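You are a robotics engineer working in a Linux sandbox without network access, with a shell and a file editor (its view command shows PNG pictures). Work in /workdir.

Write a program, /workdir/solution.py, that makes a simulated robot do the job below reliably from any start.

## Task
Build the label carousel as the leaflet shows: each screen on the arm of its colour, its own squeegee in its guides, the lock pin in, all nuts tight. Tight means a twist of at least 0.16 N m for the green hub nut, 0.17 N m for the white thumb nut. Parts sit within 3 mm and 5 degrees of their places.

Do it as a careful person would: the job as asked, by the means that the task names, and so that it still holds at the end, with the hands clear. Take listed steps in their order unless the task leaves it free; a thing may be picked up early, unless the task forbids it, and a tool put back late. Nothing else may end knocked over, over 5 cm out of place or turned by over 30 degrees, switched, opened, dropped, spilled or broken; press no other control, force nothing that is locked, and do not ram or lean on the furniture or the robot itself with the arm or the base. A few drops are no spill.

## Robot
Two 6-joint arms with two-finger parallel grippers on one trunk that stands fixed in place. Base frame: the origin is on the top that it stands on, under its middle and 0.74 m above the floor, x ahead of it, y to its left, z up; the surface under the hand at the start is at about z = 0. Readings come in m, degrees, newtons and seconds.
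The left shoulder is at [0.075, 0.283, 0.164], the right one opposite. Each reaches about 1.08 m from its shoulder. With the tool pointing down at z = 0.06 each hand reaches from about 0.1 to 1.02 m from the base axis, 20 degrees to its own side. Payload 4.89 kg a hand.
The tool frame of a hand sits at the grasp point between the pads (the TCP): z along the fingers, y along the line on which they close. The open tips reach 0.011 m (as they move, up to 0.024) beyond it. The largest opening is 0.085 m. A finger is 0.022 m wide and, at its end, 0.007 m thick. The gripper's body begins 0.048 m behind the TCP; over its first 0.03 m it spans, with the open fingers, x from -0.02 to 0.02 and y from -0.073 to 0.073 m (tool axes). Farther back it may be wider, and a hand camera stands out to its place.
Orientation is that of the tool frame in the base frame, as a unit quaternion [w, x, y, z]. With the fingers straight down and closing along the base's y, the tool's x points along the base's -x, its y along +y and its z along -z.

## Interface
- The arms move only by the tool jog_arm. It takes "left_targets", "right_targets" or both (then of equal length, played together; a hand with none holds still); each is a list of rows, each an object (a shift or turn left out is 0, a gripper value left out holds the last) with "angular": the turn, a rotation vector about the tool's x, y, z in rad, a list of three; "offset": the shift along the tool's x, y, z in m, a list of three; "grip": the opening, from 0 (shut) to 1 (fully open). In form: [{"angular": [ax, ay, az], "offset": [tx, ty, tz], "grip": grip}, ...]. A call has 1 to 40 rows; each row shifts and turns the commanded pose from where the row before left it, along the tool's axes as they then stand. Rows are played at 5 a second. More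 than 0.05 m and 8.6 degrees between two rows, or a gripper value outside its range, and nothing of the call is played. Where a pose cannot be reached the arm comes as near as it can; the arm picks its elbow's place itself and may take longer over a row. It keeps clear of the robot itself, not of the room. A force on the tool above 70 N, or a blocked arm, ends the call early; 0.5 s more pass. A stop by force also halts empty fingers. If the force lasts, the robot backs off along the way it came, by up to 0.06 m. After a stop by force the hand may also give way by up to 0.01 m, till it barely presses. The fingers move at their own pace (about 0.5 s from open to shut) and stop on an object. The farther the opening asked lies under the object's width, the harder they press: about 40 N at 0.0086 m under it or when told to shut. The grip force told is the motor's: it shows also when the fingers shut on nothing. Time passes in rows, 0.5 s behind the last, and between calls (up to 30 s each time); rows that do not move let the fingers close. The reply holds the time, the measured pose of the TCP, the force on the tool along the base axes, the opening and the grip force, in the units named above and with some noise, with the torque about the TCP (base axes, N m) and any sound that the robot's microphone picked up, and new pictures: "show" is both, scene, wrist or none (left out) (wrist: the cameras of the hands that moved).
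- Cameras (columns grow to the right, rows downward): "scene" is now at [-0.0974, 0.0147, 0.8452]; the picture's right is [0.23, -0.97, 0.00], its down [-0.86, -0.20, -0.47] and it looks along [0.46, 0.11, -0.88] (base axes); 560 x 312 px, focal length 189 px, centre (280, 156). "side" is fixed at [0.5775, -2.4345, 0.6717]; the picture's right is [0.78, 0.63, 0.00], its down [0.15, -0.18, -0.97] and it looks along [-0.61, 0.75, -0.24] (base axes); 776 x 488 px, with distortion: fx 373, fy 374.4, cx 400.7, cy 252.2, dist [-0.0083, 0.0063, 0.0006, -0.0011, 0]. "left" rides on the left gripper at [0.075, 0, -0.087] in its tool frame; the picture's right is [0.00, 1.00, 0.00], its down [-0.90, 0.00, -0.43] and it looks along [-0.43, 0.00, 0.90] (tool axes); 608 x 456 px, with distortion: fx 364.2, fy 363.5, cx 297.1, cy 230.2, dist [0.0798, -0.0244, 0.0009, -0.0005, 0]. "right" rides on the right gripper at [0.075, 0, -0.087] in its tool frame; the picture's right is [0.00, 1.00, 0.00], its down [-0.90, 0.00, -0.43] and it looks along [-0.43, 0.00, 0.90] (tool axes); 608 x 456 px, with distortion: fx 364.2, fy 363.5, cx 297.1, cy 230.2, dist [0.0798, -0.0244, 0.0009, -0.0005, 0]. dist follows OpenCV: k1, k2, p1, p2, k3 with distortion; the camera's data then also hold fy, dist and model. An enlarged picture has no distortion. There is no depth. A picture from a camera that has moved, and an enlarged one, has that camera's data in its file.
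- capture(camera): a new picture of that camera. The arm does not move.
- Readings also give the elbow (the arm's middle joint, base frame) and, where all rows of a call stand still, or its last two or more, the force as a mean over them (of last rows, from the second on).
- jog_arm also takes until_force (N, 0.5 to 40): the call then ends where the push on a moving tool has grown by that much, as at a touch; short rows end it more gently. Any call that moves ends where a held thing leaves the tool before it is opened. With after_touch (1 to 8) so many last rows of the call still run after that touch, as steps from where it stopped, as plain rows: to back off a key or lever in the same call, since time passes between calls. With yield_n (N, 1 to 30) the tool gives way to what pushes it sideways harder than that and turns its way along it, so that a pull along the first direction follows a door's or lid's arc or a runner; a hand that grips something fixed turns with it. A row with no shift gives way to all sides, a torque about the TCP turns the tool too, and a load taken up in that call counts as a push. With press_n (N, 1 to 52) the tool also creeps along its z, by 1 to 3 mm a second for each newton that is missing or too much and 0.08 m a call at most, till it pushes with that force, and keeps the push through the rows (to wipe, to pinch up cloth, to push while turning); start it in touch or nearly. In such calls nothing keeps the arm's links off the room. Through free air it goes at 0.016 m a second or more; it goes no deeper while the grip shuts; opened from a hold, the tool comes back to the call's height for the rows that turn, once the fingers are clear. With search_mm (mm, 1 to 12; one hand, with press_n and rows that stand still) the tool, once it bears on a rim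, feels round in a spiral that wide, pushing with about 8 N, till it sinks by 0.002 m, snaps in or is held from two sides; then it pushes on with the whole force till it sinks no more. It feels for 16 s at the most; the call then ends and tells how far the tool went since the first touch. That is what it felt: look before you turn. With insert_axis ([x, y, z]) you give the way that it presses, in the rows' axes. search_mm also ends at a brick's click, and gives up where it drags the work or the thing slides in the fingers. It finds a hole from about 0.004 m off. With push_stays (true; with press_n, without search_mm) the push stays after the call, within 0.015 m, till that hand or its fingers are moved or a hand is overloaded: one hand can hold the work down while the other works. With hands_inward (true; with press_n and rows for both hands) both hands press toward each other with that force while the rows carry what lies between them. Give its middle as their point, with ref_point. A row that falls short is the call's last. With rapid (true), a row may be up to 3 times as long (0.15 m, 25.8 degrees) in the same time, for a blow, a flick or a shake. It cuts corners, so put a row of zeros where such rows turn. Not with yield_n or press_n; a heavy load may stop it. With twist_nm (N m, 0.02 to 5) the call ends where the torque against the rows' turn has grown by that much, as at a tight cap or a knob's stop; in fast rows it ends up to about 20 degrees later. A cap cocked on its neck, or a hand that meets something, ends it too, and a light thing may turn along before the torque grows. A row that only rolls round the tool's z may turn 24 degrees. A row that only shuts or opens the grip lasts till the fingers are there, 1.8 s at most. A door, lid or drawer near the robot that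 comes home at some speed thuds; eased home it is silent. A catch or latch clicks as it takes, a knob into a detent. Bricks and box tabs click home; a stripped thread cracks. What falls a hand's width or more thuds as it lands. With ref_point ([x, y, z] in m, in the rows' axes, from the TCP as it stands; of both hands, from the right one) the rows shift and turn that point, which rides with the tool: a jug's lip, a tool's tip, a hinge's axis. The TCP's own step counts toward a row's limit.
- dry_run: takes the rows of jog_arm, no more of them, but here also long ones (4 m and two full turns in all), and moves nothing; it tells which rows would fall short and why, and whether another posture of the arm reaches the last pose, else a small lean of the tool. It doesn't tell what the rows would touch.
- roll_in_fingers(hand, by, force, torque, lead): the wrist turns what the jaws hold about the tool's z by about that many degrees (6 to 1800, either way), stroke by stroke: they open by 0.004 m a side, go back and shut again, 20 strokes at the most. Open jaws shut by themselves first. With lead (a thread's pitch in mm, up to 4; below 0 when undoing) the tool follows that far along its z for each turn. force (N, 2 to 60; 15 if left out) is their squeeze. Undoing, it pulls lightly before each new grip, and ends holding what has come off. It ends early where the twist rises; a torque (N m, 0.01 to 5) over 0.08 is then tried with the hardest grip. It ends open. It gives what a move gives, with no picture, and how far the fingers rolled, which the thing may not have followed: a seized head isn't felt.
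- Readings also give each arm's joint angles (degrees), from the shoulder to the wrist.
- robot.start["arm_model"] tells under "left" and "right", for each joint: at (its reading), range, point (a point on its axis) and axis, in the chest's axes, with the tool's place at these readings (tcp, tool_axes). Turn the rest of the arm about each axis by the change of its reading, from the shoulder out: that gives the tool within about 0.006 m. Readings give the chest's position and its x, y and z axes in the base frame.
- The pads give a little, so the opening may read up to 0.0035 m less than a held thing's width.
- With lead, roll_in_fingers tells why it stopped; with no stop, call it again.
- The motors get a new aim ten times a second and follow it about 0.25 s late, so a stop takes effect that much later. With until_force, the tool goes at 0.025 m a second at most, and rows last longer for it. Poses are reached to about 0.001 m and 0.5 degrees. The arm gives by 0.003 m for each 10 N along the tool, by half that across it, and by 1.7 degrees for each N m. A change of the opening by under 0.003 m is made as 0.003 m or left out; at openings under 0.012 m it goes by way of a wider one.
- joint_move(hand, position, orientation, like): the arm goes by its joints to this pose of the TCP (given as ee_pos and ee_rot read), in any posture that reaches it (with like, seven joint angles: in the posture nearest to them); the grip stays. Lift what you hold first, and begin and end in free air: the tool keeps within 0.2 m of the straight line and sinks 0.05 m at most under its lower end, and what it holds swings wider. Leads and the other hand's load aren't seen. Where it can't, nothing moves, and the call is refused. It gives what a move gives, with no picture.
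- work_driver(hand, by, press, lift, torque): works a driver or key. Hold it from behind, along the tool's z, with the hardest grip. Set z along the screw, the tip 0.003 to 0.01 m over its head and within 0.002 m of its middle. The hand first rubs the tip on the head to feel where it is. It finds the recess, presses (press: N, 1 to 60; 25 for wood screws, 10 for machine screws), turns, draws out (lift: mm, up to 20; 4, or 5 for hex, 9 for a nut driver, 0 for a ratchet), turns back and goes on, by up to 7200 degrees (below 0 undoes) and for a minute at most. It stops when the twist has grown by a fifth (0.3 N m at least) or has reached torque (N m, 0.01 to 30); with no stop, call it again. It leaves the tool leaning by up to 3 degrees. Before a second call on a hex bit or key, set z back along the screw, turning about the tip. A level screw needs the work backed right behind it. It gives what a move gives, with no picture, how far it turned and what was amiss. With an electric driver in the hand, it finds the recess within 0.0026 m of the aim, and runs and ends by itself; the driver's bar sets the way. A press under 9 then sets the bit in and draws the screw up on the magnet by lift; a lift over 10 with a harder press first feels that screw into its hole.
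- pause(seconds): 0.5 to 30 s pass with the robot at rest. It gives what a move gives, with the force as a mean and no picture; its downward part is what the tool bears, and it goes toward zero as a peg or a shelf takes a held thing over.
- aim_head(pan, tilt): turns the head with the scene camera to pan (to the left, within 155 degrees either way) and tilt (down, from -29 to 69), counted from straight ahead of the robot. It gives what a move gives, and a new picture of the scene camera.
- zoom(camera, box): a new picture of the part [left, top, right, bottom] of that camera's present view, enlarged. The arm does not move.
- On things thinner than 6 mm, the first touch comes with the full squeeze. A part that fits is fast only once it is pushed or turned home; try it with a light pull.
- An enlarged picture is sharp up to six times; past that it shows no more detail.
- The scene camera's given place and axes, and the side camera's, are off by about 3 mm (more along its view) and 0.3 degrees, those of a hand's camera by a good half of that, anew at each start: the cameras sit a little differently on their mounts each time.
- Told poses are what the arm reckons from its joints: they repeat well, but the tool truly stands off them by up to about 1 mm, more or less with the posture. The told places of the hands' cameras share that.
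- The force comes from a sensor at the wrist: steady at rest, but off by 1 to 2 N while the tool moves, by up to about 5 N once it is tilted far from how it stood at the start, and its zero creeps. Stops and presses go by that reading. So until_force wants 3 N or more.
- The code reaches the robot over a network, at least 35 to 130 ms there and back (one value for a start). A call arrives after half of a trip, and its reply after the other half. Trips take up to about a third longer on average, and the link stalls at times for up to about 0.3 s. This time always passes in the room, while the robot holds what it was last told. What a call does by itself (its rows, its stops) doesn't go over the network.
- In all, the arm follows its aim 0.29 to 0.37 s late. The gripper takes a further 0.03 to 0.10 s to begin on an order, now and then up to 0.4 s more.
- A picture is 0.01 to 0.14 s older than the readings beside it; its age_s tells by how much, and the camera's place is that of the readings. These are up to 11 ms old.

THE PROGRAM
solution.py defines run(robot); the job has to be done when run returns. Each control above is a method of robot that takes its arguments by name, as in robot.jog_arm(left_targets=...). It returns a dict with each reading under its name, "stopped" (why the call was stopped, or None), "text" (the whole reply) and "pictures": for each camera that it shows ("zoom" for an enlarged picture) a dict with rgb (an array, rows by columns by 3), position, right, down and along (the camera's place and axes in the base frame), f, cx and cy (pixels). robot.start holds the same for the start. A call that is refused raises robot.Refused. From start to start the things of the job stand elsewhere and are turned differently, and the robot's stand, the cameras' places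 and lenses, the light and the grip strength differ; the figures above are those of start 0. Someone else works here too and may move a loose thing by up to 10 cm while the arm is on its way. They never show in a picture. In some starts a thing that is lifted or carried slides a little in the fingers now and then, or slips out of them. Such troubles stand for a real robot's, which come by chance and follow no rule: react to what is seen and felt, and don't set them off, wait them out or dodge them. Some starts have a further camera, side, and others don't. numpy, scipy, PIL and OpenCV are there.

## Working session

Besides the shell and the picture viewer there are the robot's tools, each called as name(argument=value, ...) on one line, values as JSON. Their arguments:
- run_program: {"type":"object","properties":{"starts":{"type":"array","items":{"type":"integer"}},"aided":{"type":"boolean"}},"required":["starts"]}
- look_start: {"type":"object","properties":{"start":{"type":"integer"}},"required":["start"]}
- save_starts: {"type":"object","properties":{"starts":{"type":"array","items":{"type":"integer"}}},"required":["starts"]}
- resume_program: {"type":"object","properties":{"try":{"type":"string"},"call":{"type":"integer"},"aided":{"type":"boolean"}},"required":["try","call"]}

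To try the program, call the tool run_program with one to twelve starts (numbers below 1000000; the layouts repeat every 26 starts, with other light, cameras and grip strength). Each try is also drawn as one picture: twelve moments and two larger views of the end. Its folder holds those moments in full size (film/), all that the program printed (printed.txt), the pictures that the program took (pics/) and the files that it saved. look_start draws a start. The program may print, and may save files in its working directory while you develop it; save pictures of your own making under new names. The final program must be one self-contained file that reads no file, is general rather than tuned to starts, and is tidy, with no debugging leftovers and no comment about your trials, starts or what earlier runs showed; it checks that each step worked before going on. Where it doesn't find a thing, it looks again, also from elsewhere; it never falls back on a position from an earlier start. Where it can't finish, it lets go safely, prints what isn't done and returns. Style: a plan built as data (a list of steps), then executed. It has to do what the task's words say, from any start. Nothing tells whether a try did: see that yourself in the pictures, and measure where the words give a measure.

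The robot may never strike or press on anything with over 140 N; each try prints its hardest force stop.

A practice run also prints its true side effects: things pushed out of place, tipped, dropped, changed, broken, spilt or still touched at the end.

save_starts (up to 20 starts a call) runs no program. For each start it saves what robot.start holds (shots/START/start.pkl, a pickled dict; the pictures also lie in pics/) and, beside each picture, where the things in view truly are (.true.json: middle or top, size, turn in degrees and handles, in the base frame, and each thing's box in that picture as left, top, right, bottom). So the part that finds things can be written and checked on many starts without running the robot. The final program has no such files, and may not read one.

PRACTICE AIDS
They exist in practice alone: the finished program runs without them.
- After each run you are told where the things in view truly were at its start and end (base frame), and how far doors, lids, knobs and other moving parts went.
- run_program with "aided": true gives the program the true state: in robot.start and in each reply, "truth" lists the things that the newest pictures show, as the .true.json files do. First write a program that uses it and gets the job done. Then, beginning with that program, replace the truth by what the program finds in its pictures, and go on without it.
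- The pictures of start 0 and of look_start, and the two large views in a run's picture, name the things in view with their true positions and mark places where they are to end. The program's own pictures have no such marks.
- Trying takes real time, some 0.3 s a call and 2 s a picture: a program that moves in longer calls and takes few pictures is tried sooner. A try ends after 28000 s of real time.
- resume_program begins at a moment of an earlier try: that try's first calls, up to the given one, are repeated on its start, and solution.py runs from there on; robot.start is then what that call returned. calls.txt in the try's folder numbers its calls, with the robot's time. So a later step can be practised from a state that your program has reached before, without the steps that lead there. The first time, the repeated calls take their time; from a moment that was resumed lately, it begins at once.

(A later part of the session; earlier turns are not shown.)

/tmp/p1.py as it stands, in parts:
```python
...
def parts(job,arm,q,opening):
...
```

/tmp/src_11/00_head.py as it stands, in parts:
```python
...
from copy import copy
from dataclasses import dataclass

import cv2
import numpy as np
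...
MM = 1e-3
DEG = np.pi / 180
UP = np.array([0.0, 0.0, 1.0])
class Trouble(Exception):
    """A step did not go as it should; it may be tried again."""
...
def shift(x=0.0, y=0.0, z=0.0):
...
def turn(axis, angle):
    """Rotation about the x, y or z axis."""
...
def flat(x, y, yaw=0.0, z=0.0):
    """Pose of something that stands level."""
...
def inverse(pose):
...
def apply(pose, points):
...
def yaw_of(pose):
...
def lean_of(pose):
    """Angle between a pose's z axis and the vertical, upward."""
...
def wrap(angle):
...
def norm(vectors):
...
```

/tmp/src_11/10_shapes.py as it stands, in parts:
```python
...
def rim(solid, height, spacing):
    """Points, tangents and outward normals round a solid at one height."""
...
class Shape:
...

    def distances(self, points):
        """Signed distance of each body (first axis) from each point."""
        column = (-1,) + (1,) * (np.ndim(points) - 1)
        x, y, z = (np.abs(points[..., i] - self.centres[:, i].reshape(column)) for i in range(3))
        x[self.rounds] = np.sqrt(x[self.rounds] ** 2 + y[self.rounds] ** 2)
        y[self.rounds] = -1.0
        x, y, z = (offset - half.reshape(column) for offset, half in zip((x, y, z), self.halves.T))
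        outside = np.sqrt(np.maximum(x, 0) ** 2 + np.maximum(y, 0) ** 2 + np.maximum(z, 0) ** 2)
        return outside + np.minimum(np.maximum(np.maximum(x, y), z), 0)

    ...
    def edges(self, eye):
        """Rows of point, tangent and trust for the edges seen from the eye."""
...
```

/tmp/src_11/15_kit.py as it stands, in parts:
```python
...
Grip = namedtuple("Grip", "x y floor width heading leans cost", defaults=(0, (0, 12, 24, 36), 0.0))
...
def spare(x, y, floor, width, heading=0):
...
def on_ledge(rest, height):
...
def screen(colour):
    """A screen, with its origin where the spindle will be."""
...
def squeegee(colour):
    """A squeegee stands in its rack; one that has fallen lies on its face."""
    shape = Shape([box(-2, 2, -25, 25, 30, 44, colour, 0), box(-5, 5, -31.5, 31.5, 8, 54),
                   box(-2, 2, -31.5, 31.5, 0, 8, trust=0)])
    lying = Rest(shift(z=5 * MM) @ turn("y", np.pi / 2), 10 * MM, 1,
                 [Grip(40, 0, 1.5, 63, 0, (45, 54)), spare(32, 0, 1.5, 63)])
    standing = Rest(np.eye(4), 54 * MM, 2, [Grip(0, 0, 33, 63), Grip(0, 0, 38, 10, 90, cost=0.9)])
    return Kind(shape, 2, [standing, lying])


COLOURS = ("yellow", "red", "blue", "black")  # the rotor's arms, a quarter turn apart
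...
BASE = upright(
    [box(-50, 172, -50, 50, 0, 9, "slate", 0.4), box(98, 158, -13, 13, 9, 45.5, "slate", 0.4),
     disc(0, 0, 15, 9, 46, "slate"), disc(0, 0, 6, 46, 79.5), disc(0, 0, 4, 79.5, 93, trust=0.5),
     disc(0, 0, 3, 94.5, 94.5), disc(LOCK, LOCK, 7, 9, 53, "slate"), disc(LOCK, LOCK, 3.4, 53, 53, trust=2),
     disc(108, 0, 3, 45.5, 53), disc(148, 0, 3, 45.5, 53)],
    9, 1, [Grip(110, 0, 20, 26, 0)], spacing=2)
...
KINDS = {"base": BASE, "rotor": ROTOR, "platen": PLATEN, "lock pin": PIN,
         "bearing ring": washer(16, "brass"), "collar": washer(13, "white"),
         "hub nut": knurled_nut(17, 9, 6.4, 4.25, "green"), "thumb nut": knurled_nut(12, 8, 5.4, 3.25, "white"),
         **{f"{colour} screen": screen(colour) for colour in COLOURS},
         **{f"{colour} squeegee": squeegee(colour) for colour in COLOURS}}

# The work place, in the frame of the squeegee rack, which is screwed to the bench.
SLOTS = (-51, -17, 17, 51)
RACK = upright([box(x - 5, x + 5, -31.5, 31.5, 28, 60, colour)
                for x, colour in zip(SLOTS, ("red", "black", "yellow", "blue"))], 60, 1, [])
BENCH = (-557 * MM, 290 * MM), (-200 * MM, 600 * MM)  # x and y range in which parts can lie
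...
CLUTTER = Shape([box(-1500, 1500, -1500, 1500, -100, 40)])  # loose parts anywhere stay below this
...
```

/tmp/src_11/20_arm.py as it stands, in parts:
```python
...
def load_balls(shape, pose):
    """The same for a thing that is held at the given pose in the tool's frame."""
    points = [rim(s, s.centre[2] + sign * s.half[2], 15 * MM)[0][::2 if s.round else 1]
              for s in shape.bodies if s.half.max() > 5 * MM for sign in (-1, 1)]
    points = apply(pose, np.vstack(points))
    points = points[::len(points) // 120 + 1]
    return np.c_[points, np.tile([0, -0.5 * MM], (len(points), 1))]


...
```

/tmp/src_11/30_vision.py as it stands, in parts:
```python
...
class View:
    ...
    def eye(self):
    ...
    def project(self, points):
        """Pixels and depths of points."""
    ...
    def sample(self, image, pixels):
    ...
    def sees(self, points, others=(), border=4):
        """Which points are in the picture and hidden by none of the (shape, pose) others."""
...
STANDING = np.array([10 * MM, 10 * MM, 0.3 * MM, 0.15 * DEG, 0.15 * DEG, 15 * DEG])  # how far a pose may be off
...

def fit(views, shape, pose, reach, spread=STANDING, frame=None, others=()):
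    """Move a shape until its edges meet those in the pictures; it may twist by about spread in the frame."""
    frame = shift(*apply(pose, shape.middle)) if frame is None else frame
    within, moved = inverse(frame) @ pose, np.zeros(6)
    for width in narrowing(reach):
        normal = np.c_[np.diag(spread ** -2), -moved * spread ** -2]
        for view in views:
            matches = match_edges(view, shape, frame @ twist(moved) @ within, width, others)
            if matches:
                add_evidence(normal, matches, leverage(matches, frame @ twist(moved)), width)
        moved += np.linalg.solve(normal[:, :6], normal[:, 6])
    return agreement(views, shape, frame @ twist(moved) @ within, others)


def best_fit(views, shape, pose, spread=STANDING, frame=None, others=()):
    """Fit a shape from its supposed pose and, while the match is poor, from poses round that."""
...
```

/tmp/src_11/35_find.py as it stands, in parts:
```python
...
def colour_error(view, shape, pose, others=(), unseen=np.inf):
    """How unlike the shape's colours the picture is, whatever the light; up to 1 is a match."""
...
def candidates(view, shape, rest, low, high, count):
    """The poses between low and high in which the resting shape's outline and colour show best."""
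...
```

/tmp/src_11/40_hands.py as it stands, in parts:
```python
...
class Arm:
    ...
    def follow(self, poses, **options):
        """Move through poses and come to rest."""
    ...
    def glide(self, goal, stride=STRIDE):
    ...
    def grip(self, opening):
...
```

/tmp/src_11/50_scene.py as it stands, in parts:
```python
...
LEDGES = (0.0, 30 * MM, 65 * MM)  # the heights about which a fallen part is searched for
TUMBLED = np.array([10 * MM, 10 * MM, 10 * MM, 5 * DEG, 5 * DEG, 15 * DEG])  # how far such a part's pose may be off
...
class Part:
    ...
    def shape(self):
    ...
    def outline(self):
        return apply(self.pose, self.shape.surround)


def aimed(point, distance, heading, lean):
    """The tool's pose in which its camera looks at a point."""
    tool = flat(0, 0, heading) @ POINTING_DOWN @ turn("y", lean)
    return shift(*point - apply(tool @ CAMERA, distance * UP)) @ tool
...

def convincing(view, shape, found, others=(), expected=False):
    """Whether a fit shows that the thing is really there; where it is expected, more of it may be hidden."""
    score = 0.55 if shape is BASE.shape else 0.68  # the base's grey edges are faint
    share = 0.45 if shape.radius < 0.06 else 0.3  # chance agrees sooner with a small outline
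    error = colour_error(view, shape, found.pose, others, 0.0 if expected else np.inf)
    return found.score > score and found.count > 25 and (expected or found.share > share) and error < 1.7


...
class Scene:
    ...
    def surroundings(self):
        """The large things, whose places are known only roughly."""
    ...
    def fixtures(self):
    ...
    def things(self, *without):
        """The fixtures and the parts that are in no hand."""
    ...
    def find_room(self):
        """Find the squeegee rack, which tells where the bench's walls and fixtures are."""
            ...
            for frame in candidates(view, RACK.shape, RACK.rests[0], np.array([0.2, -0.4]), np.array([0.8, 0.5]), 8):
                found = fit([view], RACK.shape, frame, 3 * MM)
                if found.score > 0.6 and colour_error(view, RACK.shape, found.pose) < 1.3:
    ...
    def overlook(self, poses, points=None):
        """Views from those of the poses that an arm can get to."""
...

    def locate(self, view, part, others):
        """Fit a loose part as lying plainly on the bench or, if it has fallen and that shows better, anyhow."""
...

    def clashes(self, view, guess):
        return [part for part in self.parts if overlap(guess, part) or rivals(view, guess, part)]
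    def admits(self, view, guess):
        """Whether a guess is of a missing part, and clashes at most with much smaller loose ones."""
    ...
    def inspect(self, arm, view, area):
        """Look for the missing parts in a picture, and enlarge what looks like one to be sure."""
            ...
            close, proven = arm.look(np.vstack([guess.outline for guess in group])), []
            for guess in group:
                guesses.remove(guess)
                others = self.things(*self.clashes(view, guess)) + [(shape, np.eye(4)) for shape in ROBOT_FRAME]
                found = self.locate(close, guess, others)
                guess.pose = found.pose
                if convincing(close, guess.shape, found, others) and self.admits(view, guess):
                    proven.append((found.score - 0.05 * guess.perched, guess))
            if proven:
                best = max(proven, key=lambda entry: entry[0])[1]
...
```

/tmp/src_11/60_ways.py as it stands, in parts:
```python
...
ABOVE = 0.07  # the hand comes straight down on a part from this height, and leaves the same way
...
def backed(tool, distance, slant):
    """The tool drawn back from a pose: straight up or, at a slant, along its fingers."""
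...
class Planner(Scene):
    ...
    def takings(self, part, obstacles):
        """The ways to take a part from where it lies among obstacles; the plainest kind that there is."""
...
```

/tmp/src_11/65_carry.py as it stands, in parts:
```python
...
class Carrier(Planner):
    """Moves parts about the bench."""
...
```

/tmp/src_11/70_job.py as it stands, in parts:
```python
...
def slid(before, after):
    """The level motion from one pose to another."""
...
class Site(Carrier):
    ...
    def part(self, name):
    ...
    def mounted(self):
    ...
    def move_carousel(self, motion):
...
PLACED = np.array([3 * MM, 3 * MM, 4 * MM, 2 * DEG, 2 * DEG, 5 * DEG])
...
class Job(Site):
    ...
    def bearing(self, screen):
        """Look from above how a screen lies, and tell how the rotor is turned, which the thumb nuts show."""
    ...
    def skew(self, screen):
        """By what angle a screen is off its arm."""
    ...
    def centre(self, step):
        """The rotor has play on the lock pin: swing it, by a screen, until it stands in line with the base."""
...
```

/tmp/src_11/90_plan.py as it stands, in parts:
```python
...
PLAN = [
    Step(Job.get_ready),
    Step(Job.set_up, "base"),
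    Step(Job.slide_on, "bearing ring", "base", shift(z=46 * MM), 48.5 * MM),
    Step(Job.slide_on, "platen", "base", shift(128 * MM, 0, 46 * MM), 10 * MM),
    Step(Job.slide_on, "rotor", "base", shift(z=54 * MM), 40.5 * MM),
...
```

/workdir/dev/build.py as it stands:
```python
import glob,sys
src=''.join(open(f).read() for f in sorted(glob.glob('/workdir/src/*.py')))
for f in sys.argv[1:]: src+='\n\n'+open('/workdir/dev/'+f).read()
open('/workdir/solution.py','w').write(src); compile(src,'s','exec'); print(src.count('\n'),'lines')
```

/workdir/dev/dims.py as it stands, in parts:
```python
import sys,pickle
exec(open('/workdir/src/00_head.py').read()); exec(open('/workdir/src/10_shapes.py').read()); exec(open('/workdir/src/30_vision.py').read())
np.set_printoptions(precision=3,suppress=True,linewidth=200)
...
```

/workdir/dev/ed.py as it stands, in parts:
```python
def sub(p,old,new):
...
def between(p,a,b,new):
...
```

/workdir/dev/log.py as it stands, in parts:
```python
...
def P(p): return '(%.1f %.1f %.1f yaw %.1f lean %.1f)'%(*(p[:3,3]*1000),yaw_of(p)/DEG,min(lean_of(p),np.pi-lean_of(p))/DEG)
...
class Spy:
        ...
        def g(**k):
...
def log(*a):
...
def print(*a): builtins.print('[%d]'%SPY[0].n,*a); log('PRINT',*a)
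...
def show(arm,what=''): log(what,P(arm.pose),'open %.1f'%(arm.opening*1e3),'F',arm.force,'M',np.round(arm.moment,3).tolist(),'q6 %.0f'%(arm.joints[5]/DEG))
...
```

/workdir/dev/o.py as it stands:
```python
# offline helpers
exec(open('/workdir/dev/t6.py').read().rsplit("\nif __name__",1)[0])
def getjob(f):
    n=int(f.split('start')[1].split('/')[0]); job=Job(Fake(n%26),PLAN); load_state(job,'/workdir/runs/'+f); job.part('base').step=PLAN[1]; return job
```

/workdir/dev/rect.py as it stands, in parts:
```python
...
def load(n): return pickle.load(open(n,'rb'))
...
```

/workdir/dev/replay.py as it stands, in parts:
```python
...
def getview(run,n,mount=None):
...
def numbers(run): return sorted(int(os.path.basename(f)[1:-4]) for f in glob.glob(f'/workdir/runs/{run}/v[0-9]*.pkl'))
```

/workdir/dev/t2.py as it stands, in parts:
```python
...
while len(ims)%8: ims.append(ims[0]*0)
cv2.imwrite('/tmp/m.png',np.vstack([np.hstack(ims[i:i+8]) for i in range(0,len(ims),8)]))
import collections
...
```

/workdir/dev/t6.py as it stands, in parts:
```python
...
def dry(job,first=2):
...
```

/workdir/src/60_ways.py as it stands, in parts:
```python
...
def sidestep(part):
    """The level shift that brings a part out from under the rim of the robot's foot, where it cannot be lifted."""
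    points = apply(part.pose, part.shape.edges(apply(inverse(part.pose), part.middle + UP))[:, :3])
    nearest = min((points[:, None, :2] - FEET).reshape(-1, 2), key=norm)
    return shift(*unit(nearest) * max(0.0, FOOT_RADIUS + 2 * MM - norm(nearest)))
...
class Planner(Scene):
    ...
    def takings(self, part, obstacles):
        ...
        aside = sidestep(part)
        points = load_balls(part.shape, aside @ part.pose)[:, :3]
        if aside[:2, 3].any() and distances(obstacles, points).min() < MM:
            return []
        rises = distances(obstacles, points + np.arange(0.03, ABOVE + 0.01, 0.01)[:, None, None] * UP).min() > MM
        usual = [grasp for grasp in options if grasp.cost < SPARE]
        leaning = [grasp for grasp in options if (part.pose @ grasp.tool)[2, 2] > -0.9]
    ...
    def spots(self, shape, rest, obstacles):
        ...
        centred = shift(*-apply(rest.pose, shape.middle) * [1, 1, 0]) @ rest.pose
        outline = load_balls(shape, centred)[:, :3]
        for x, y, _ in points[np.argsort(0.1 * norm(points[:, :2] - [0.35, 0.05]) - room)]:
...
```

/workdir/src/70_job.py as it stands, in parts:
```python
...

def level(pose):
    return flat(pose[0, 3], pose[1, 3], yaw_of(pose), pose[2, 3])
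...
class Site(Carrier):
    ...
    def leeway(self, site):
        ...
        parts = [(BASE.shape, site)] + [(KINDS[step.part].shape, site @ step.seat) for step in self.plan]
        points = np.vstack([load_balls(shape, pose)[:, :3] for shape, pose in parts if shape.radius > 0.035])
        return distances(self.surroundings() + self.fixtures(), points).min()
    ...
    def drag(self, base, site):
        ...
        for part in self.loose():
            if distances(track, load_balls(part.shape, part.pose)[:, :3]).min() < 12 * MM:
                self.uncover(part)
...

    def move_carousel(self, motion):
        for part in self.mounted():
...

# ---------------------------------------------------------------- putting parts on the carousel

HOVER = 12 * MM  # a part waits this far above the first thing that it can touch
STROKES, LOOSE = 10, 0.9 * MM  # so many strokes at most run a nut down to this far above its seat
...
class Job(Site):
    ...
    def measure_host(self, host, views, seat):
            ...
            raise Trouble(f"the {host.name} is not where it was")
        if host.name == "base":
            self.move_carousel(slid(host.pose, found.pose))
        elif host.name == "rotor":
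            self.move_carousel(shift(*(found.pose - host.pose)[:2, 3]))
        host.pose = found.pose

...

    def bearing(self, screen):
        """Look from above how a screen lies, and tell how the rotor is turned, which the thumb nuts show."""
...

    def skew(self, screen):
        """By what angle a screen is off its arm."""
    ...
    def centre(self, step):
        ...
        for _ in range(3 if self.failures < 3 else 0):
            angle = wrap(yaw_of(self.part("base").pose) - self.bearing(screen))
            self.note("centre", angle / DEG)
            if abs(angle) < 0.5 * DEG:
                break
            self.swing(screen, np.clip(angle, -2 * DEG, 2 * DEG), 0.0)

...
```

View /workdir/runs/033_start149/film.png

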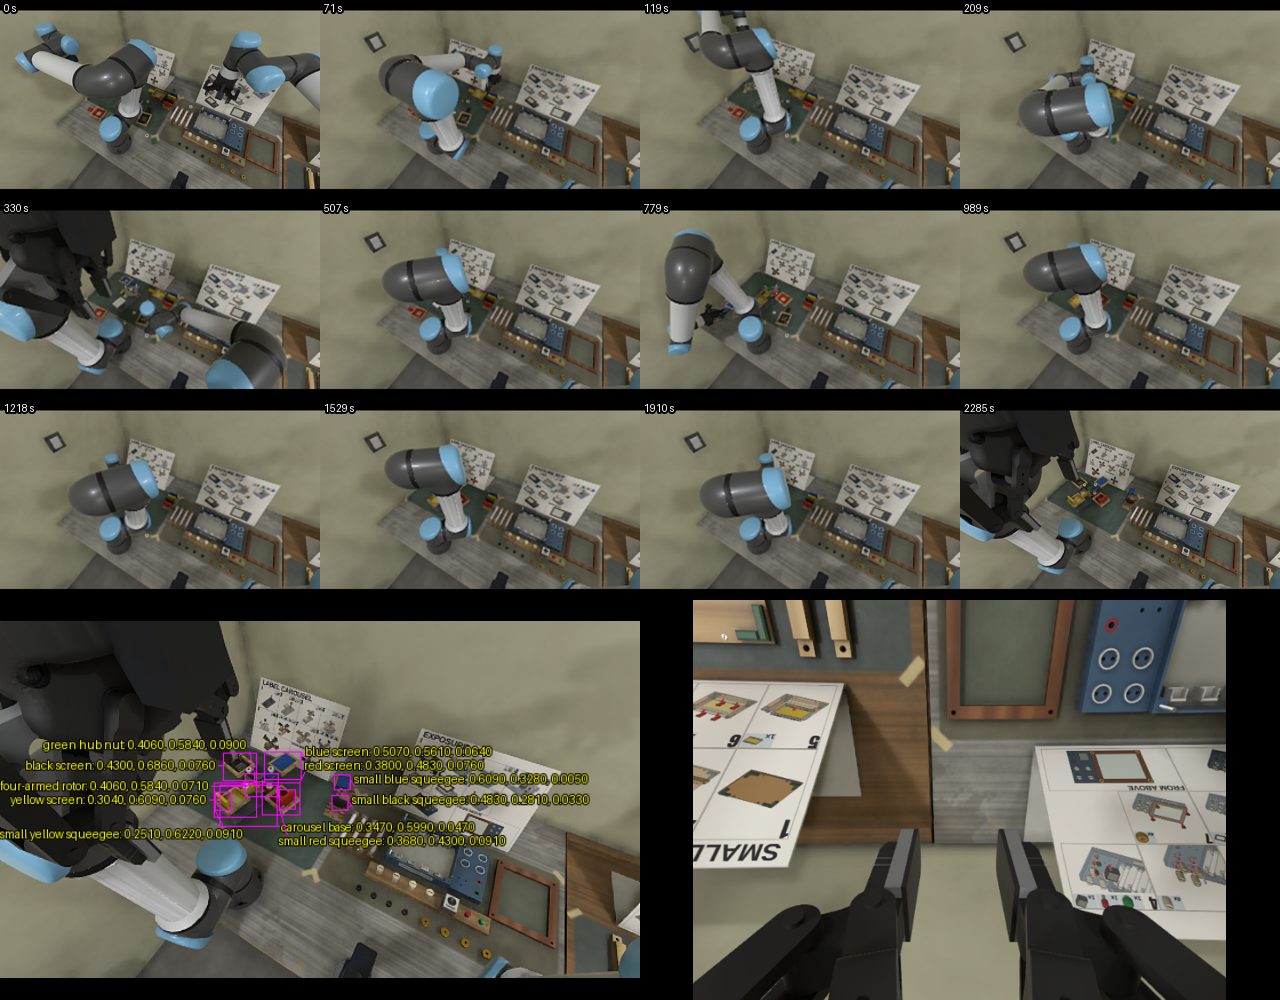

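```bash
cd /workdir && grep -H "PRINT.*left the tool" runs/*/log.txt | sed -E 's/runs.([0-9]+_start[0-9]+).log.txt:.([0-9]+) t[0-9]+ c[0-9]+. PRINT ([^:]*):.*row ([0-9]+).*/\1 \2 \3 row \4/'; python - <<'EOF'
exec(open("/workdir/dev/o.py").read())
run='033_start149'; print([n for n in numbers(run) if 395<n<530 or n>1090])
ims=[]
for n in (403,407,481,490,499,1101,1102,1106):
    try: v=getview(run,n)
    except Exception as e: continue
    im=cv2.resize(v.rgb[...,::-1],(480,360)); cv2.putText(im,str(n),(5,20),0,0.7,(255,0,255),2); ims.append(im)
while len(ims)%4: ims.append(ims[0]*0)
cv2.imwrite('/tmp/m.png',np.vstack([np.hstack(ims[i:i+4]) for i in range(0,len(ims),4)]))
EOF
```

```text
019_start63 106 slide on platen (base) row 7
021_start84 384 slide on red screen (rotor) row 6
021_start84 400 slide on red screen (rotor) row 7
021_start84 416 slide on red screen (rotor) row 7
024_start32 426 slide on blue screen (rotor) row 5
025_start97 414 slide on black screen (rotor) row 9
033_start135 349 slide on yellow screen (rotor) row 5
033_start149 361 slide on red screen (rotor) row 6
033_start149 398 slide on blue screen (rotor) row 6
033_start149 477 slide on black screen (rotor) row 9
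033_start149 1097 slide on blue squeegee (blue screen) row 7
033_start155 89 slide on bearing ring (base) row 5
033_start155 417 slide on blue screen (rotor) row 5
033_start155 432 slide on blue screen (rotor) row 6
[402, 403, 407, 417, 423, 427, 436, 442, 446, 455, 457, 464, 468, 481, 482, 485, 486, 490, 499, 505, 510, 520, 522, 525, 529, 1101, 1102, 1106, 1107, 1110, 1111, 1114, 1115, 1118, 1119, 1122, 1123, 1126, 1127, 1130, 1131]
```

View /tmp/m.png

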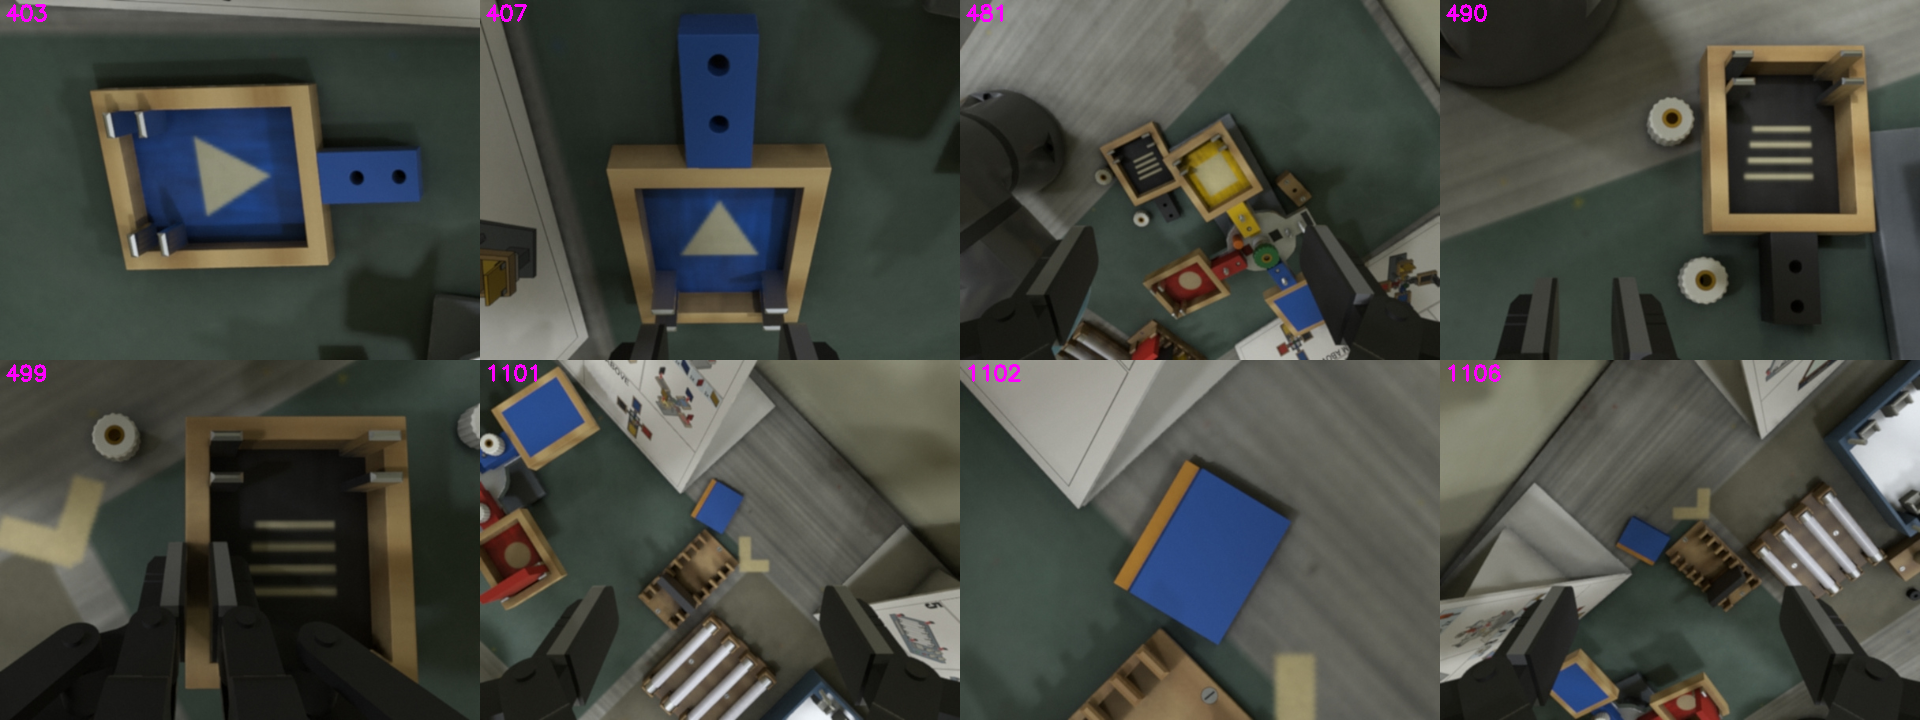

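```bash
cd /workdir && python - <<'EOF'
exec(open("/workdir/dev/o.py").read())
run='033_start149'; job=getjob(run+'/state_11.pkl')
for n in (481,485,490,520,522,525,529):
    v=getview(run,n); s=''
    for name in ('yellow screen','red screen','base'):
        p=job.part(name); f=best_fit([v],p.shape,p.pose,np.r_[STANDING[:2],PLACED[2:]],others=job.things(p)); s+=' %s %.2f n%.0f'%(P(f.pose),f.score,f.count)
    print(n,s)
MESH=np.array(list(itertools.product(np.linspace(0.1,0.148,17),np.linspace(-0.024,0.024,13),[0.001])))
R={}
for r in sorted(glob.glob('/workdir/runs/02[45]_*')+glob.glob('/workdir/runs/033_*')):
    for l in open(r+'/log.txt'):
        m=re.match(r'\[(\d+) .*(?:check|placed) (\w+) screen.*?\((\S+) (\S+) (\S+) yaw (\S+) lean (\S+)\)',l)
        if not m or l.endswith('no\n') or float(m[7])>10: continue
        try: v=getview(r.split('/')[-1],int(m[1]))
        except Exception: continue
        pose=flat(float(m[3])*MM,float(m[4])*MM,float(m[6])*DEG,0.062*(float(m[5])>40))
        pts=apply(pose,MESH); k=v.sees(pts)
        if k.mean()<0.6: continue
        t=v.sample(v.tone,v.project(pts[k][None])[0])[0]
        R.setdefault(m[2],[]).append((round(float(np.percentile(norm(t-np.median(t,0)),93)),3),r[-7:],int(m[1])))
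for k,v in R.items():
    v=sorted(v); print(k,len(v),[x[0] for x in v][:45],[x for x in v if 0.04<x[0]<0.15][:12],v[len(v)//2])
EOF
sed -n 486,524p runs/033_start149/calls.txt | cut -c1-120
```

```text
481  (403.7 572.7 64.2 yaw 171.0 lean 4.1) 0.44 n254 (413.9 584.1 66.4 yaw -101.0 lean 4.3) 0.55 n319 (408.6 575.9 -0.8 yaw 169.0 lean 0.6) 0.55 n54
485  (402.4 569.2 69.3 yaw 169.3 lean 4.2) 0.52 n321 (405.6 575.6 62.2 yaw -101.0 lean 4.5) 0.56 n309 (400.9 575.2 0.6 yaw 172.1 lean 0.5) 0.36 n53
490  (410.1 576.5 63.9 yaw 171.8 lean 1.8) 0.34 n2 (411.0 575.3 66.3 yaw -99.0 lean 4.6) 0.00 n0 (410.4 586.0 -0.7 yaw 170.6 lean 0.1) 0.27 n10
520  (411.8 586.0 63.6 yaw 173.7 lean 1.9) 0.73 n14 (411.0 575.3 66.3 yaw -99.0 lean 4.6) 0.00 n0 (407.5 587.8 -3.9 yaw 168.9 lean 2.1) 0.37 n22
522  (409.0 587.9 58.4 yaw 171.6 lean 3.5) 0.31 n55 (411.0 575.3 66.3 yaw -99.0 lean 4.6) 0.00 n0 (409.8 563.6 -0.7 yaw 168.9 lean 0.2) 0.90 n9
525  (420.9 573.9 62.1 yaw 170.6 lean 2.3) 0.25 n123 (402.8 576.8 67.5 yaw -100.1 lean 4.8) 0.57 n331 (407.2 582.9 -0.9 yaw 169.6 lean 0.1) 0.52 n29
529  (412.7 581.0 62.0 yaw 171.2 lean 2.5) 0.33 n168 (412.9 573.2 61.9 yaw -100.1 lean 2.7) 0.35 n52 (414.8 578.6 -0.5 yaw 173.3 lean 0.2) 0.48 n31
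black 116 [0.018, 0.019, 0.023, 0.024, 0.028, 0.028, 0.039, 0.258, 0.274, 0.291, 0.295, 0.297, 0.303, 0.31, 0.311, 0.314, 0.315, 0.316, 0.318, 0.32, 0.326, 0.327, 0.328, 0.329, 0.331, 0.333, 0.336, 0.336, 0.34, 0.342, 0.345, 0.345, 0.372, 0.377, 0.377, 0.382, 0.391, 0.393, 0.395, 0.396, 0.397, 0.398, 0.398, 0.399, 0.402] [] (0.414, 'tart155', 488)
yellow 108 [0.275, 0.301, 0.31, 0.322, 0.324, 0.332, 0.342, 0.347, 0.347, 0.349, 0.355, 0.361, 0.366, 0.368, 0.369, 0.371, 0.372, 0.374, 0.374, 0.374, 0.375, 0.375, 0.375, 0.375, 0.375, 0.375, 0.376, 0.376, 0.377, 0.377, 0.377, 0.377, 0.377, 0.378, 0.379, 0.379, 0.38, 0.38, 0.38, 0.38, 0.381, 0.381, 0.382, 0.382, 0.383] [] (0.39, 'tart135', 342)
red 130 [0.257, 0.259, 0.292, 0.303, 0.306, 0.31, 0.31, 0.316, 0.319, 0.321, 0.322, 0.332, 0.334, 0.335, 0.337, 0.349, 0.353, 0.357, 0.366, 0.367, 0.368, 0.377, 0.38, 0.382, 0.385, 0.385, 0.388, 0.393, 0.396, 0.397, 0.401, 0.403, 0.403, 0.405, 0.41, 0.414, 0.415, 0.416, 0.418, 0.419, 0.42, 0.421, 0.423, 0.424, 0.425] [] (0.441, 'start72', 1017)
blue 110 [0.01, 0.015, 0.083, 0.097, 0.303, 0.332, 0.354, 0.386, 0.389, 0.392, 0.392, 0.392, 0.393, 0.395, 0.396, 0.397, 0.398, 0.398, 0.403, 0.404, 0.404, 0.406, 0.406, 0.406, 0.407, 0.407, 0.408, 0.408, 0.409, 0.412, 0.413, 0.415, 0.416, 0.42, 0.424, 0.424, 0.425, 0.425, 0.427, 0.427, 0.434, 0.434, 0.434, 0.435, 0.435] [(0.083, 'tart149', 446), (0.097, 'tart149', 464)] (0.448, 'tart137', 713)
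486 901.9 s zoom
487 933.2 s jog_arm
488 933.4 s dry_run
489 937.2 s jog_arm
490 937.3 s zoom
491 939.7 s jog_arm
492 939.8 s dry_run
493 942.2 s jog_arm
494 943.4 s jog_arm
495 944.5 s jog_arm
496 946.5 s jog_arm
497 946.6 s dry_run
498 950.3 s jog_arm
499 950.3 s zoom
500 951.8 s jog_arm
501 951.9 s dry_run
502 954.9 s jog_arm
503 955.9 s jog_arm
504 957.8 s jog_arm
505 957.8 s zoom
506 959.4 s jog_arm
507 960.5 s jog_arm
508 960.7 s dry_run
509 967.5 s jog_arm
510 967.5 s zoom
511 969.9 s jog_arm
512 970.0 s dry_run
513 972.4 s jog_arm
514 973.6 s jog_arm
515 974.9 s jog_arm
516 975.9 s jog_arm
517 978.0 s jog_arm
518 978.2 s dry_run
519 982.7 s jog_arm
520 982.7 s zoom
521 984.4 s jog_arm
522 984.4 s zoom
523 988.6 s dry_run
524 994.5 s jog_arm
```

```bash
cd /workdir && grep -h "centre\|SKEW" runs/033_start{132,135,137,147,155}/log.txt | awk '{printf "%s %s %s; ", substr($1,2),substr($5,1,6),$7} /centre/{print ""}' | cut -c1-400; python - <<'EOF'
exec(open("/workdir/dev/o.py").read())
for s in (132,135,137,147,155,149):
    run='033_start%d'%s; job=getjob(run+'/state_17.pkl'); p=job.part('base'); print(s,P(p.pose))
    for l in open('/workdir/runs/%s/log.txt'%run):
        if 'SKEW yellow' in l or 'SKEW red' in l:
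            v=getview(run,int(l[1:].split()[0])); f=best_fit([v],p.shape,p.pose,others=job.things(p)); print('   ',v.n,l.split()[4],P(f.pose),'%.2f n%.0f col %.1f'%(f.score,f.count,colour_error(v,p.shape,f.pose,job.things(p))))
EOF
```

```text
646 yellow 0.33; 649 red -0.96; 652 blue -0.04; 655 black -0.29; 746 0.7756 ; 
761 -0.045 ; 
698 yellow 0.56; 701 red -1.84; 716 red -1.80; 731 red 0.20; 745 blue -0.51; 748 black 0.90; 837 0.4049 ; 
637 yellow 0.30; 640 red 2.03; 655 red 2.02; 670 red -0.07; 683 blue -2.85; 698 blue -2.84; 713 blue 0.52; 726 black -0.14; 814 1.1947 ; 
829 -0.007 ; 
678 yellow -0.41; 681 red 0.16; 684 blue -1.85; 699 blue -1.85; 714 blue 0.30; 727 black 2.52; 743 black 2.63; 758 black 1.22; 773 black 0.01; 878 0.6960 ; 
893 -0.181 ; 
745 yellow 0.32; 748 red 1.63; 763 red 1.69; 778 red -0.10; 791 blue -0.28; 794 black 0.32; 888 1.7517 ; 
903 -0.045 ; 
132 (374.8 460.6 -0.2 yaw -177.8 lean 0.1)
    646 yellow (374.3 459.7 -0.2 yaw -178.3 lean 0.1) 0.94 n66 col 1.0
    649 red (374.2 459.8 -0.2 yaw -178.3 lean 0.1) 0.94 n65 col 0.5
135 (400.8 259.7 -0.5 yaw -179.9 lean 0.2)
    698 yellow (400.8 260.3 -0.5 yaw 179.8 lean 0.2) 0.94 n69 col 0.2
    701 red (400.5 260.5 -0.5 yaw 179.8 lean 0.2) 0.94 n70 col 0.3
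    716 red (400.7 260.2 -0.4 yaw 179.8 lean 0.2) 0.95 n70 col 0.0
    731 red (400.7 260.1 -0.5 yaw 179.8 lean 0.2) 0.96 n71 col 0.0
137 (408.0 371.9 -0.0 yaw -177.2 lean 0.1)
    637 yellow (405.9 372.5 -0.1 yaw -177.5 lean 0.1) 0.95 n65 col 0.1
    640 red (405.7 372.4 -0.1 yaw -177.5 lean 0.1) 0.94 n66 col 0.2
    655 red (405.8 372.6 -0.1 yaw -177.5 lean 0.1) 0.95 n66 col 0.2
    670 red (406.0 372.6 -0.1 yaw -177.5 lean 0.1) 0.92 n69 col 0.2
147 (349.4 410.3 0.0 yaw -179.7 lean 0.1)
    678 yellow (349.2 409.3 0.0 yaw 179.9 lean 0.1) 0.93 n65 col 0.1
    681 red (349.3 409.3 0.0 yaw 179.9 lean 0.1) 0.94 n66 col 0.3
155 (400.7 560.1 -0.1 yaw 179.9 lean 0.1)
    745 yellow (399.7 560.1 -0.1 yaw 179.8 lean 0.1) 0.87 n60 col 0.5
    748 red (399.9 560.0 -0.1 yaw 179.8 lean 0.1) 0.90 n42 col 0.4
    763 red (399.7 560.1 -0.1 yaw 179.8 lean 0.1) 0.88 n41 col 0.5
    778 red (399.8 560.1 -0.1 yaw 179.8 lean 0.1) 0.90 n43 col 0.6
149 (405.8 585.1 -0.5 yaw 168.1 lean 0.2)
    921 yellow (404.9 584.5 -0.5 yaw 166.2 lean 0.2) 0.91 n64 col 0.4
    927 red (405.0 585.2 -0.5 yaw 166.3 lean 0.2) 0.85 n41 col 0.2
    945 red (405.2 585.4 -0.5 yaw 166.5 lean 0.2) 0.86 n42 col 0.2
    963 red (405.0 585.0 -0.5 yaw 166.3 lean 0.2) 0.88 n43 col 0.2
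```

```bash
cd /workdir && cat > /tmp/e5.py <<'EOF'
exec(open('/workdir/dev/ed.py').read())
# shapes: skin
sub('src/10_shapes.py','''    def distances(self, points):
        """Signed''','''    @cache
    def skin(self, spacing):
        """Points along the bodies' rims that lie about so far apart, with the outer corners among them."""
        corners = [s.centre + s.half * list(itertools.product((-1, 1), repeat=3)) for s in self.bodies if not s.round]
        rims = [rim(s, s.centre[2] + sign * s.half[2], spacing / 3)[0] for s in self.bodies for sign in (-1, 1)]
        points, kept = np.vstack(corners + rims), []
        points = points[np.argsort(-norm(points - self.middle))]
        while len(points):
            kept.append(points[0])
            points = points[norm(points - points[0]) > 0.7 * spacing]
        return np.array(kept)

    def distances(self, points):
        """Signed''')
sub('src/00_head.py','from dataclasses import dataclass\n','from dataclasses import dataclass\nfrom functools import cache\n')
between('src/20_arm.py','    points = [rim(s, s.centre[2] + sign','    return np.c_[points, np.tile([0, -0.5','''    points = apply(pose, shape.skin(np.clip(shape.radius / 4, 6 * MM, 16 * MM)))
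''')
sub('src/50_scene.py','''        return apply(self.pose, self.shape.surround)
''','''        return apply(self.pose, self.shape.surround)

    @property
    def skin(self):
        return apply(self.pose, self.shape.skin(5 * MM))
''')
sub('src/60_ways.py','''    points = apply(part.pose, part.shape.edges(apply(inverse(part.pose), part.middle + UP))[:, :3])
    nearest = min((points[:, None, :2]''','''    nearest = min((part.skin[:, None, :2]''')
sub('src/60_ways.py','points = load_balls(part.shape, aside @ part.pose)[:, :3]','points = apply(aside, part.skin)')
sub('src/60_ways.py','''        rises = distances(obstacles, points + np.arange(0.03, ABOVE + 0.01, 0.01)[:, None, None] * UP).min() > MM
''','''        rises = distances(obstacles, points + np.arange(0.03, 0.13, 0.01)[:, None, None] * UP).min() > 3 * MM
''')
sub('src/60_ways.py','outline = load_balls(shape, centred)[:, :3]','outline = apply(centred, shape.skin(16 * MM))')
sub('src/70_job.py','np.vstack([load_balls(shape, pose)[:, :3] for shape','np.vstack([apply(pose, shape.skin(16 * MM)) for shape')
sub('src/70_job.py','load_balls(part.shape, part.pose)[:, :3]','part.skin')
# stencil
sub('src/15_kit.py','''# The work place, in the frame''','''SCREENS = [KINDS[f"{colour} screen"].shape for colour in COLOURS]
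STENCIL = np.array(list(itertools.product(range(100, 149, 3), range(-24, 25, 4), [1]))) * MM  # on a screen's mesh

# The work place, in the frame''')
sub('src/50_scene.py','''def convincing(view''','''def wrong_way_up(view, pose, others):
    """Whether a screen's mesh belies its pose: only the upper side shows a stencil."""
    points = apply(pose, STENCIL)
    points = points[view.sees(points, others)]
    if abs(pose[2, 2]) < 0.7 or len(points) < 0.6 * len(STENCIL):
        return False
    tones = view.sample(view.tone, view.project(points[None])[0])[0]
    return (np.percentile(norm(tones - np.median(tones, 0)), 92) > 0.17) != (pose[2, 2] > 0)


def convincing(view''')
sub('src/50_scene.py','''    score = 0.55 if shape is BASE''','''    if shape in SCREENS and wrong_way_up(view, found.pose, others):
        return False
    score = 0.55 if shape is BASE''')
between('src/50_scene.py','    def locate(self','    def clashes(','''    def borne(self, part, others):
        """Whether a part could stay where it is: on the bench, or lying or leaning on one of the others."""
        return not part.perched or (part.skin[:, 2].min() > -2 * MM and distances(others, part.skin).min() < 5 * MM)

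    def locate(self, view, part, others, fitter=best_fit):
        """Fit a loose part as lying plainly on the bench or, if it has fallen and that shows better, anyhow."""
        found = fitter([view], part.shape, part.pose, others=others)
        if part.name in self.fallen:
            freer = fitter([view], part.shape, found.pose, spread=TUMBLED, others=others)
            if freer.score > found.score + (-0.02 if part.perched else 0.05):
                return freer if self.borne(Part(part.name, freer.pose), self.things(part)) else found
        return found

    def guesses(self, view, name, area):
        """Where a part may lie by the look of a picture: each guess with its merit."""
        (shape, _, rests), solid = KINDS[name], self.surroundings() + self.fixtures()
        for rest, ledge in itertools.product(rests, LEDGES) if name in self.fallen else [(rests[0], 0.0)]:
            for pose in candidates(view, shape, on_ledge(rest, ledge), *area, 14):
                heart = apply(pose, [shape.middle, shape.solids[0].centre]) + 4 * MM * UP
                near = not ledge or distances(self.things(), heart).min() < shape.radius + 0.02
                if near and distances(solid, heart).min() > -6 * MM and colour_error(view, shape, pose) < 2.2:
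                    found = self.locate(view, Part(name, pose), (), fit)
                    guess, error = Part(name, found.pose), colour_error(view, shape, found.pose)
                    if found.score > 0.45 and found.share > 0.25 and error < 1.8:
                        yield found.score - 0.2 * error - 0.1 * guess.perched, guess

''')
sub('src/30_vision.py','def fit(views, shape, pose, reach, spread','def fit(views, shape, pose, reach=3 * MM, spread')
sub('src/50_scene.py','fit([view], RACK.shape, frame, 3 * MM)','fit([view], RACK.shape, frame)')
sub('src/50_scene.py','''                if convincing(close, guess.shape, found, others) and self.admits(view, guess):
                    proven.append((found.score - 0.05 * guess.perched, guess))
''','''                if self.borne(guess, others) and self.admits(view, guess):
                    if convincing(close, guess.shape, found, others):
                        proven.append((found.score - 0.1 * guess.perched, guess))
''')
sub('src/15_kit.py','[Grip(40, 0, 1.5, 63, 0, (45, 54)), spare(32, 0, 1.5, 63)])','''[Grip(40, 0, 1.5, 63, 0, (45, 54)), *(spare(x, 0, 1.5, 63) for x in (14, 30, 46)),
                  *(spare(27, y, 1.5, 54, 90) for y in (-22, 0, 22))])''')
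between('src/70_job.py','    def move_carousel(self','\n\n# ---------------------------------------------------------------- putting parts','''    def follow(self, part, pose):
        """Take the carousel along with the base or the rotor, which has been seen at a pose."""
        motion, locked = slid(part.pose, pose), any(other.name == "lock pin" for other in self.mounted())
        together = part.name == "base" or (locked and abs(yaw_of(motion)) > 2 * PLAY)
        under = motion if together else shift(*(pose - part.pose)[:2, 3])
        for other in self.mounted():
            other.pose = (under if other.name in ("base", "platen", "lock pin") else motion) @ other.pose

    def find_carousel(self):
        """Look from high above for the carousel, by its large parts."""
        base, keys = self.part("base"), [part for part in self.mounted() if part.shape.radius > 0.07]
        above = (aimed(base.pose[:3, 3], 0.5, heading * DEG, 20 * DEG) for heading in range(-135, 181, 45))
        self.clutter = CLUTTER, shift(z=0.085)
        try:
            for view in self.overlook(above):
                for key in sorted(keys, key=lambda part: -part.step.seat[2, 3]):
                    rest, middle = on_ledge(key.rest, key.step.seat[2, 3]), key.middle[:2]
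                    for pose in candidates(view, key.shape, rest, middle - 0.15, middle + 0.15, 4):
                        found = fit([view], key.shape, slid(key.pose, pose) @ key.pose, spread=TUMBLED)
                        if convincing(view, key.shape, found):
                            return self.follow(key, found.pose)
        finally:
            self.clutter = CLUTTER, np.eye(4)
''')
sub('src/70_job.py','''        if host.name == "base":
            self.move_carousel(slid(host.pose, found.pose))
        elif host.name == "rotor":
            self.move_carousel(shift(*(found.pose - host.pose)[:2, 3]))
''','''        if host.shape not in SCREENS:  # these have play of their own
            self.follow(host, found.pose)
''')
sub('src/70_job.py','''def level(pose):''','''PLAY = 2 * DEG  # so far the locked rotor can turn either way


def level(pose):''')
between('src/70_job.py','    def bearing(self','    def skew(','''    def bearing(self, *parts):
        """Look from above how some parts lie, and tell how the rotor is turned, which the thumb nuts show."""
        nuts, base = [part for part in self.parts if part.name == "thumb nut"], self.part("base").pose
        above = [level(base) @ turn("z", heading * DEG) @ aimed([0.23 * distance, 0, 0.08], distance, 0, 20 * DEG)
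                 for distance in (0.45, 0.35) for heading in (45, -45, 135, -135, 0, 90, -90, 180)]
        for view in self.overlook(above, np.vstack([part.outline for part in (*parts, *nuts)])):
            seen = []
            for part in (*parts, *nuts):
                found = best_fit([view], part.shape, part.pose, others=self.things(part))
                if convincing(view, part.shape, found, self.things(part), expected=part.name == "base"):
                    part.pose = found.pose
                    seen.append(part)
            if set(parts) <= set(seen) and len(seen) >= len(parts) + 3:
                seats, places = np.transpose([(complex(*nut.step.seat[:2, 3]), complex(*nut.pose[:2, 3]))
                                              for nut in seen[len(parts):]])
                return np.angle(np.vdot(seats - seats.mean(), places))
        raise Trouble(f"the {parts[0].name} is not to be seen")

''')
sub('src/70_job.py','''            angle = wrap(yaw_of(self.part("base").pose) - self.bearing(screen))
''','''            rotor = self.bearing(screen, self.part("base"))
            angle = wrap(yaw_of(self.part("base").pose) - rotor)
''')
sub('src/70_job.py','np.clip(angle, -2 * DEG, 2 * DEG)','np.clip(angle, -PLAY, PLAY)')
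EOF
python /tmp/e5.py; python dev/build.py; python dev/lint.py; cat > /tmp/a.py <<'EOF'
exec(open("/workdir/dev/o.py").read())
class FA:
    def __init__(s,v): s.v=v
    def look(s,p): return s.v
for run,st,name,n in (('025_start97',11,'black screen',418),('025_start97',11,'black screen',427),('033_start149',9,'red screen',365),('033_start149',10,'blue screen',402),('033_start149',11,'black screen',481),('033_start149',22,'blue squeegee',1101)):
    job=getjob(run+'/state_%d.pkl'%st); job.parts=[p for p in job.parts if p.name!=name]; job.fallen.add(name)
    area=apply(job.room, [[*corner, 0] for corner in zip(*BENCH)])[:, :2]
    t=time.time(); job.inspect(FA(getview(run,n+1)),getview(run,n),area); p=job.parts[-1]; print(run,n,p.name,P(p.pose),'%.0f'%(lean_of(p.pose)/DEG),'%.0fs'%(time.time()-t))
step=PLAN[22]; print([(round(c,1),a.side,g.width,g.slant) for c,a,g,_ in job.takings(p,job.things(p))]); print(dry(job,22))
EOF
python /tmp/a.py
```

```text
2345 lines
undefined set()
unknown attrs {('self', 'name')}
unused {'_', 'run'}
long []
025_start97 418 black screen (244.8 611.2 13.1 yaw 160.5 lean 5.5) 174 47s
025_start97 427 black screen (244.8 611.0 13.0 yaw 160.5 lean 5.5) 175 43s
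033_start149 365 red screen (142.8 826.3 0.0 yaw -83.9 lean 0.0) 0 25s
033_start149 402 blue screen (528.0 592.1 -0.1 yaw 91.6 lean 0.0) 0 23s
033_start149 481 black screen (337.4 492.4 -0.0 yaw 160.6 lean 0.0) 0 60s
033_start149 1101 blue squeegee (601.3 354.5 5.1 yaw -74.4 lean 90.0) 90 12s
[(np.float64(1.4), 'right', 0.054, False), (np.float64(1.6), 'right', 0.054, False), (np.float64(1.8), 'right', 0.054, False), (np.float64(2.2), 'right', 0.054, False), (np.float64(1.4), 'left', 0.054, False), (np.float64(1.6), 'left', 0.054, False), (np.float64(2.3), 'left', 0.054, False), (np.float64(2.1), 'left', 0.054, False)]
['h0.52 l12', '<bluQ r3.2>', 'bluQ:l1.7', 'v0/16']
```

```bash
cd /workdir && cat > /tmp/e6.py <<'EOF'
exec(open('/workdir/dev/ed.py').read())
between('src/50_scene.py','    def guesses(self','    def clashes(','''    def landing(self, view, part):
        """Where a part first meets something when it sinks along the line of sight."""
        sight = (view.eye - part.middle) / (view.eye - part.middle)[2]
        shifts = np.outer(np.arange(90, -1, -1) * MM - (part.pose - part.rest.pose)[2, 3], sight)
        gaps = distances(self.things(), apply(part.pose, part.shape.skin(10 * MM)) + shifts[:-1, None]).min(1)
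        return Part(part.name, shift(*shifts[np.argmax([*gaps < 0.5 * MM, True])]) @ part.pose)

    def sightings(self, view, name, area):
        """Where the outline and colour of a part show in a picture.  One that has fallen may lie on other things."""
        shape, _, rests = KINDS[name]
        for rest, ledge in itertools.product(rests, LEDGES) if name in self.fallen else [(rests[0], 0.0)]:
            for pose in candidates(view, shape, on_ledge(rest, ledge), *area, 14):
                if colour_error(view, shape, pose) < 2.2:
                    if not ledge:
                        yield Part(name, pose)
                    landed = name in self.fallen and self.landing(view, Part(name, pose))
                    if landed and landed.perched and abs(landed.pose - pose)[2, 3] < 25 * MM:
                        yield landed

    def guesses(self, view, name, area):
        """Where a part may lie by the look of a picture: each guess with its merit."""
        for guess in self.sightings(view, name, area):
            heart = apply(guess.pose, [guess.shape.middle, guess.shape.solids[0].centre]) + 4 * MM * UP
            if distances(self.surroundings() + self.fixtures(), heart).min() > -6 * MM:
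                found = self.locate(view, guess, (), fit)
                guess.pose, error = found.pose, colour_error(view, guess.shape, found.pose)
                if found.score > 0.45 and found.share > 0.25 and error < 1.8:
                    yield found.score - 0.2 * error - 0.1 * guess.perched, guess

''')
sub('src/50_scene.py','''            for guess in group:
                guesses.remove(guess)
                others =''','''            guesses = [guess for guess in guesses if guess not in group]
            for guess in group:
                if guess.perched and any(merit > 0.78 for merit, _ in proven):
                    continue
                others =''')
EOF
python /tmp/e6.py; python /tmp/a.py | cut -c1-150
cat > dev/inj.py <<'EOF'
# practice only: drop parts on purpose to exercise the recovery
RNG=np.random.default_rng(int(time.time()*1000)%100000); DROPS=Counter()
CHANCE=dict(ring=0.3,platen=0.2,rotor=0.5,collar=0.3,pin=0.3,nut=0.5,screen=0.15,squeegee=0.5)
def drop(arm):
    DROPS[arm.load.name]+=1; log('INJECT',arm.load.name,P(arm.pose@arm.load_pose))
    arm.grip(arm.grasp.width+12*MM); arm.rest(); arm.grip(arm.grasp.width-10*MM); raise Trouble('injected drop')
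_take=Carrier.take
def take(self,way):
    _take(self,way); name=way.part.name
    if DROPS[name]<(3 if name=='thumb nut' else 1) and RNG.random()<CHANCE[name.split()[-1]]:
        way.arm.glide(backed(way.arm.pose,-0.008,way.grasp.slant)@turn('y',RNG.uniform(-0.15,0.15))@turn('x',RNG.uniform(-0.05,0.05))); drop(way.arm)
Carrier.take=take
EOF
python dev/build.py log.py inj.py r1.py
```

```text
Traceback (most recent call last):
  File "/tmp/a.py", line 1, in <module>
    exec(open("/workdir/dev/o.py").read())
    ~~~~^^^^^^^^^^^^^^^^^^^^^^^^^^^^^^^^^^
  File "<string>", line 2, in <module>
  File "<string>", line 2, in <module>
  File "<string>", line 1, in <module>
  File "<string>", line 1, in <module>
  File "<string>", line 1, in <module>
  File "<string>", line 2, in <module>
  File "/workdir/src/50_scene.py", line 364
    return Part(part.name, shift(*shifts[np.argmax([*gaps < 0.5 * MM, True])]) @ part.pose)
                                                          ^
SyntaxError: invalid syntax
Traceback (most recent call last):
  File "/workdir/dev/build.py", line 4, in <module>
    open('/workdir/solution.py','w').write(src); compile(src,'s','exec'); print(src.count('\n'),'lines')
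                                                 ~~~~~~~^^^^^^^^^^^^^^^^
  File "s", line 1413
    return Part(part.name, shift(*shifts[np.argmax([*gaps < 0.5 * MM, True])]) @ part.pose)
                                                          ^
SyntaxError: invalid syntax
```

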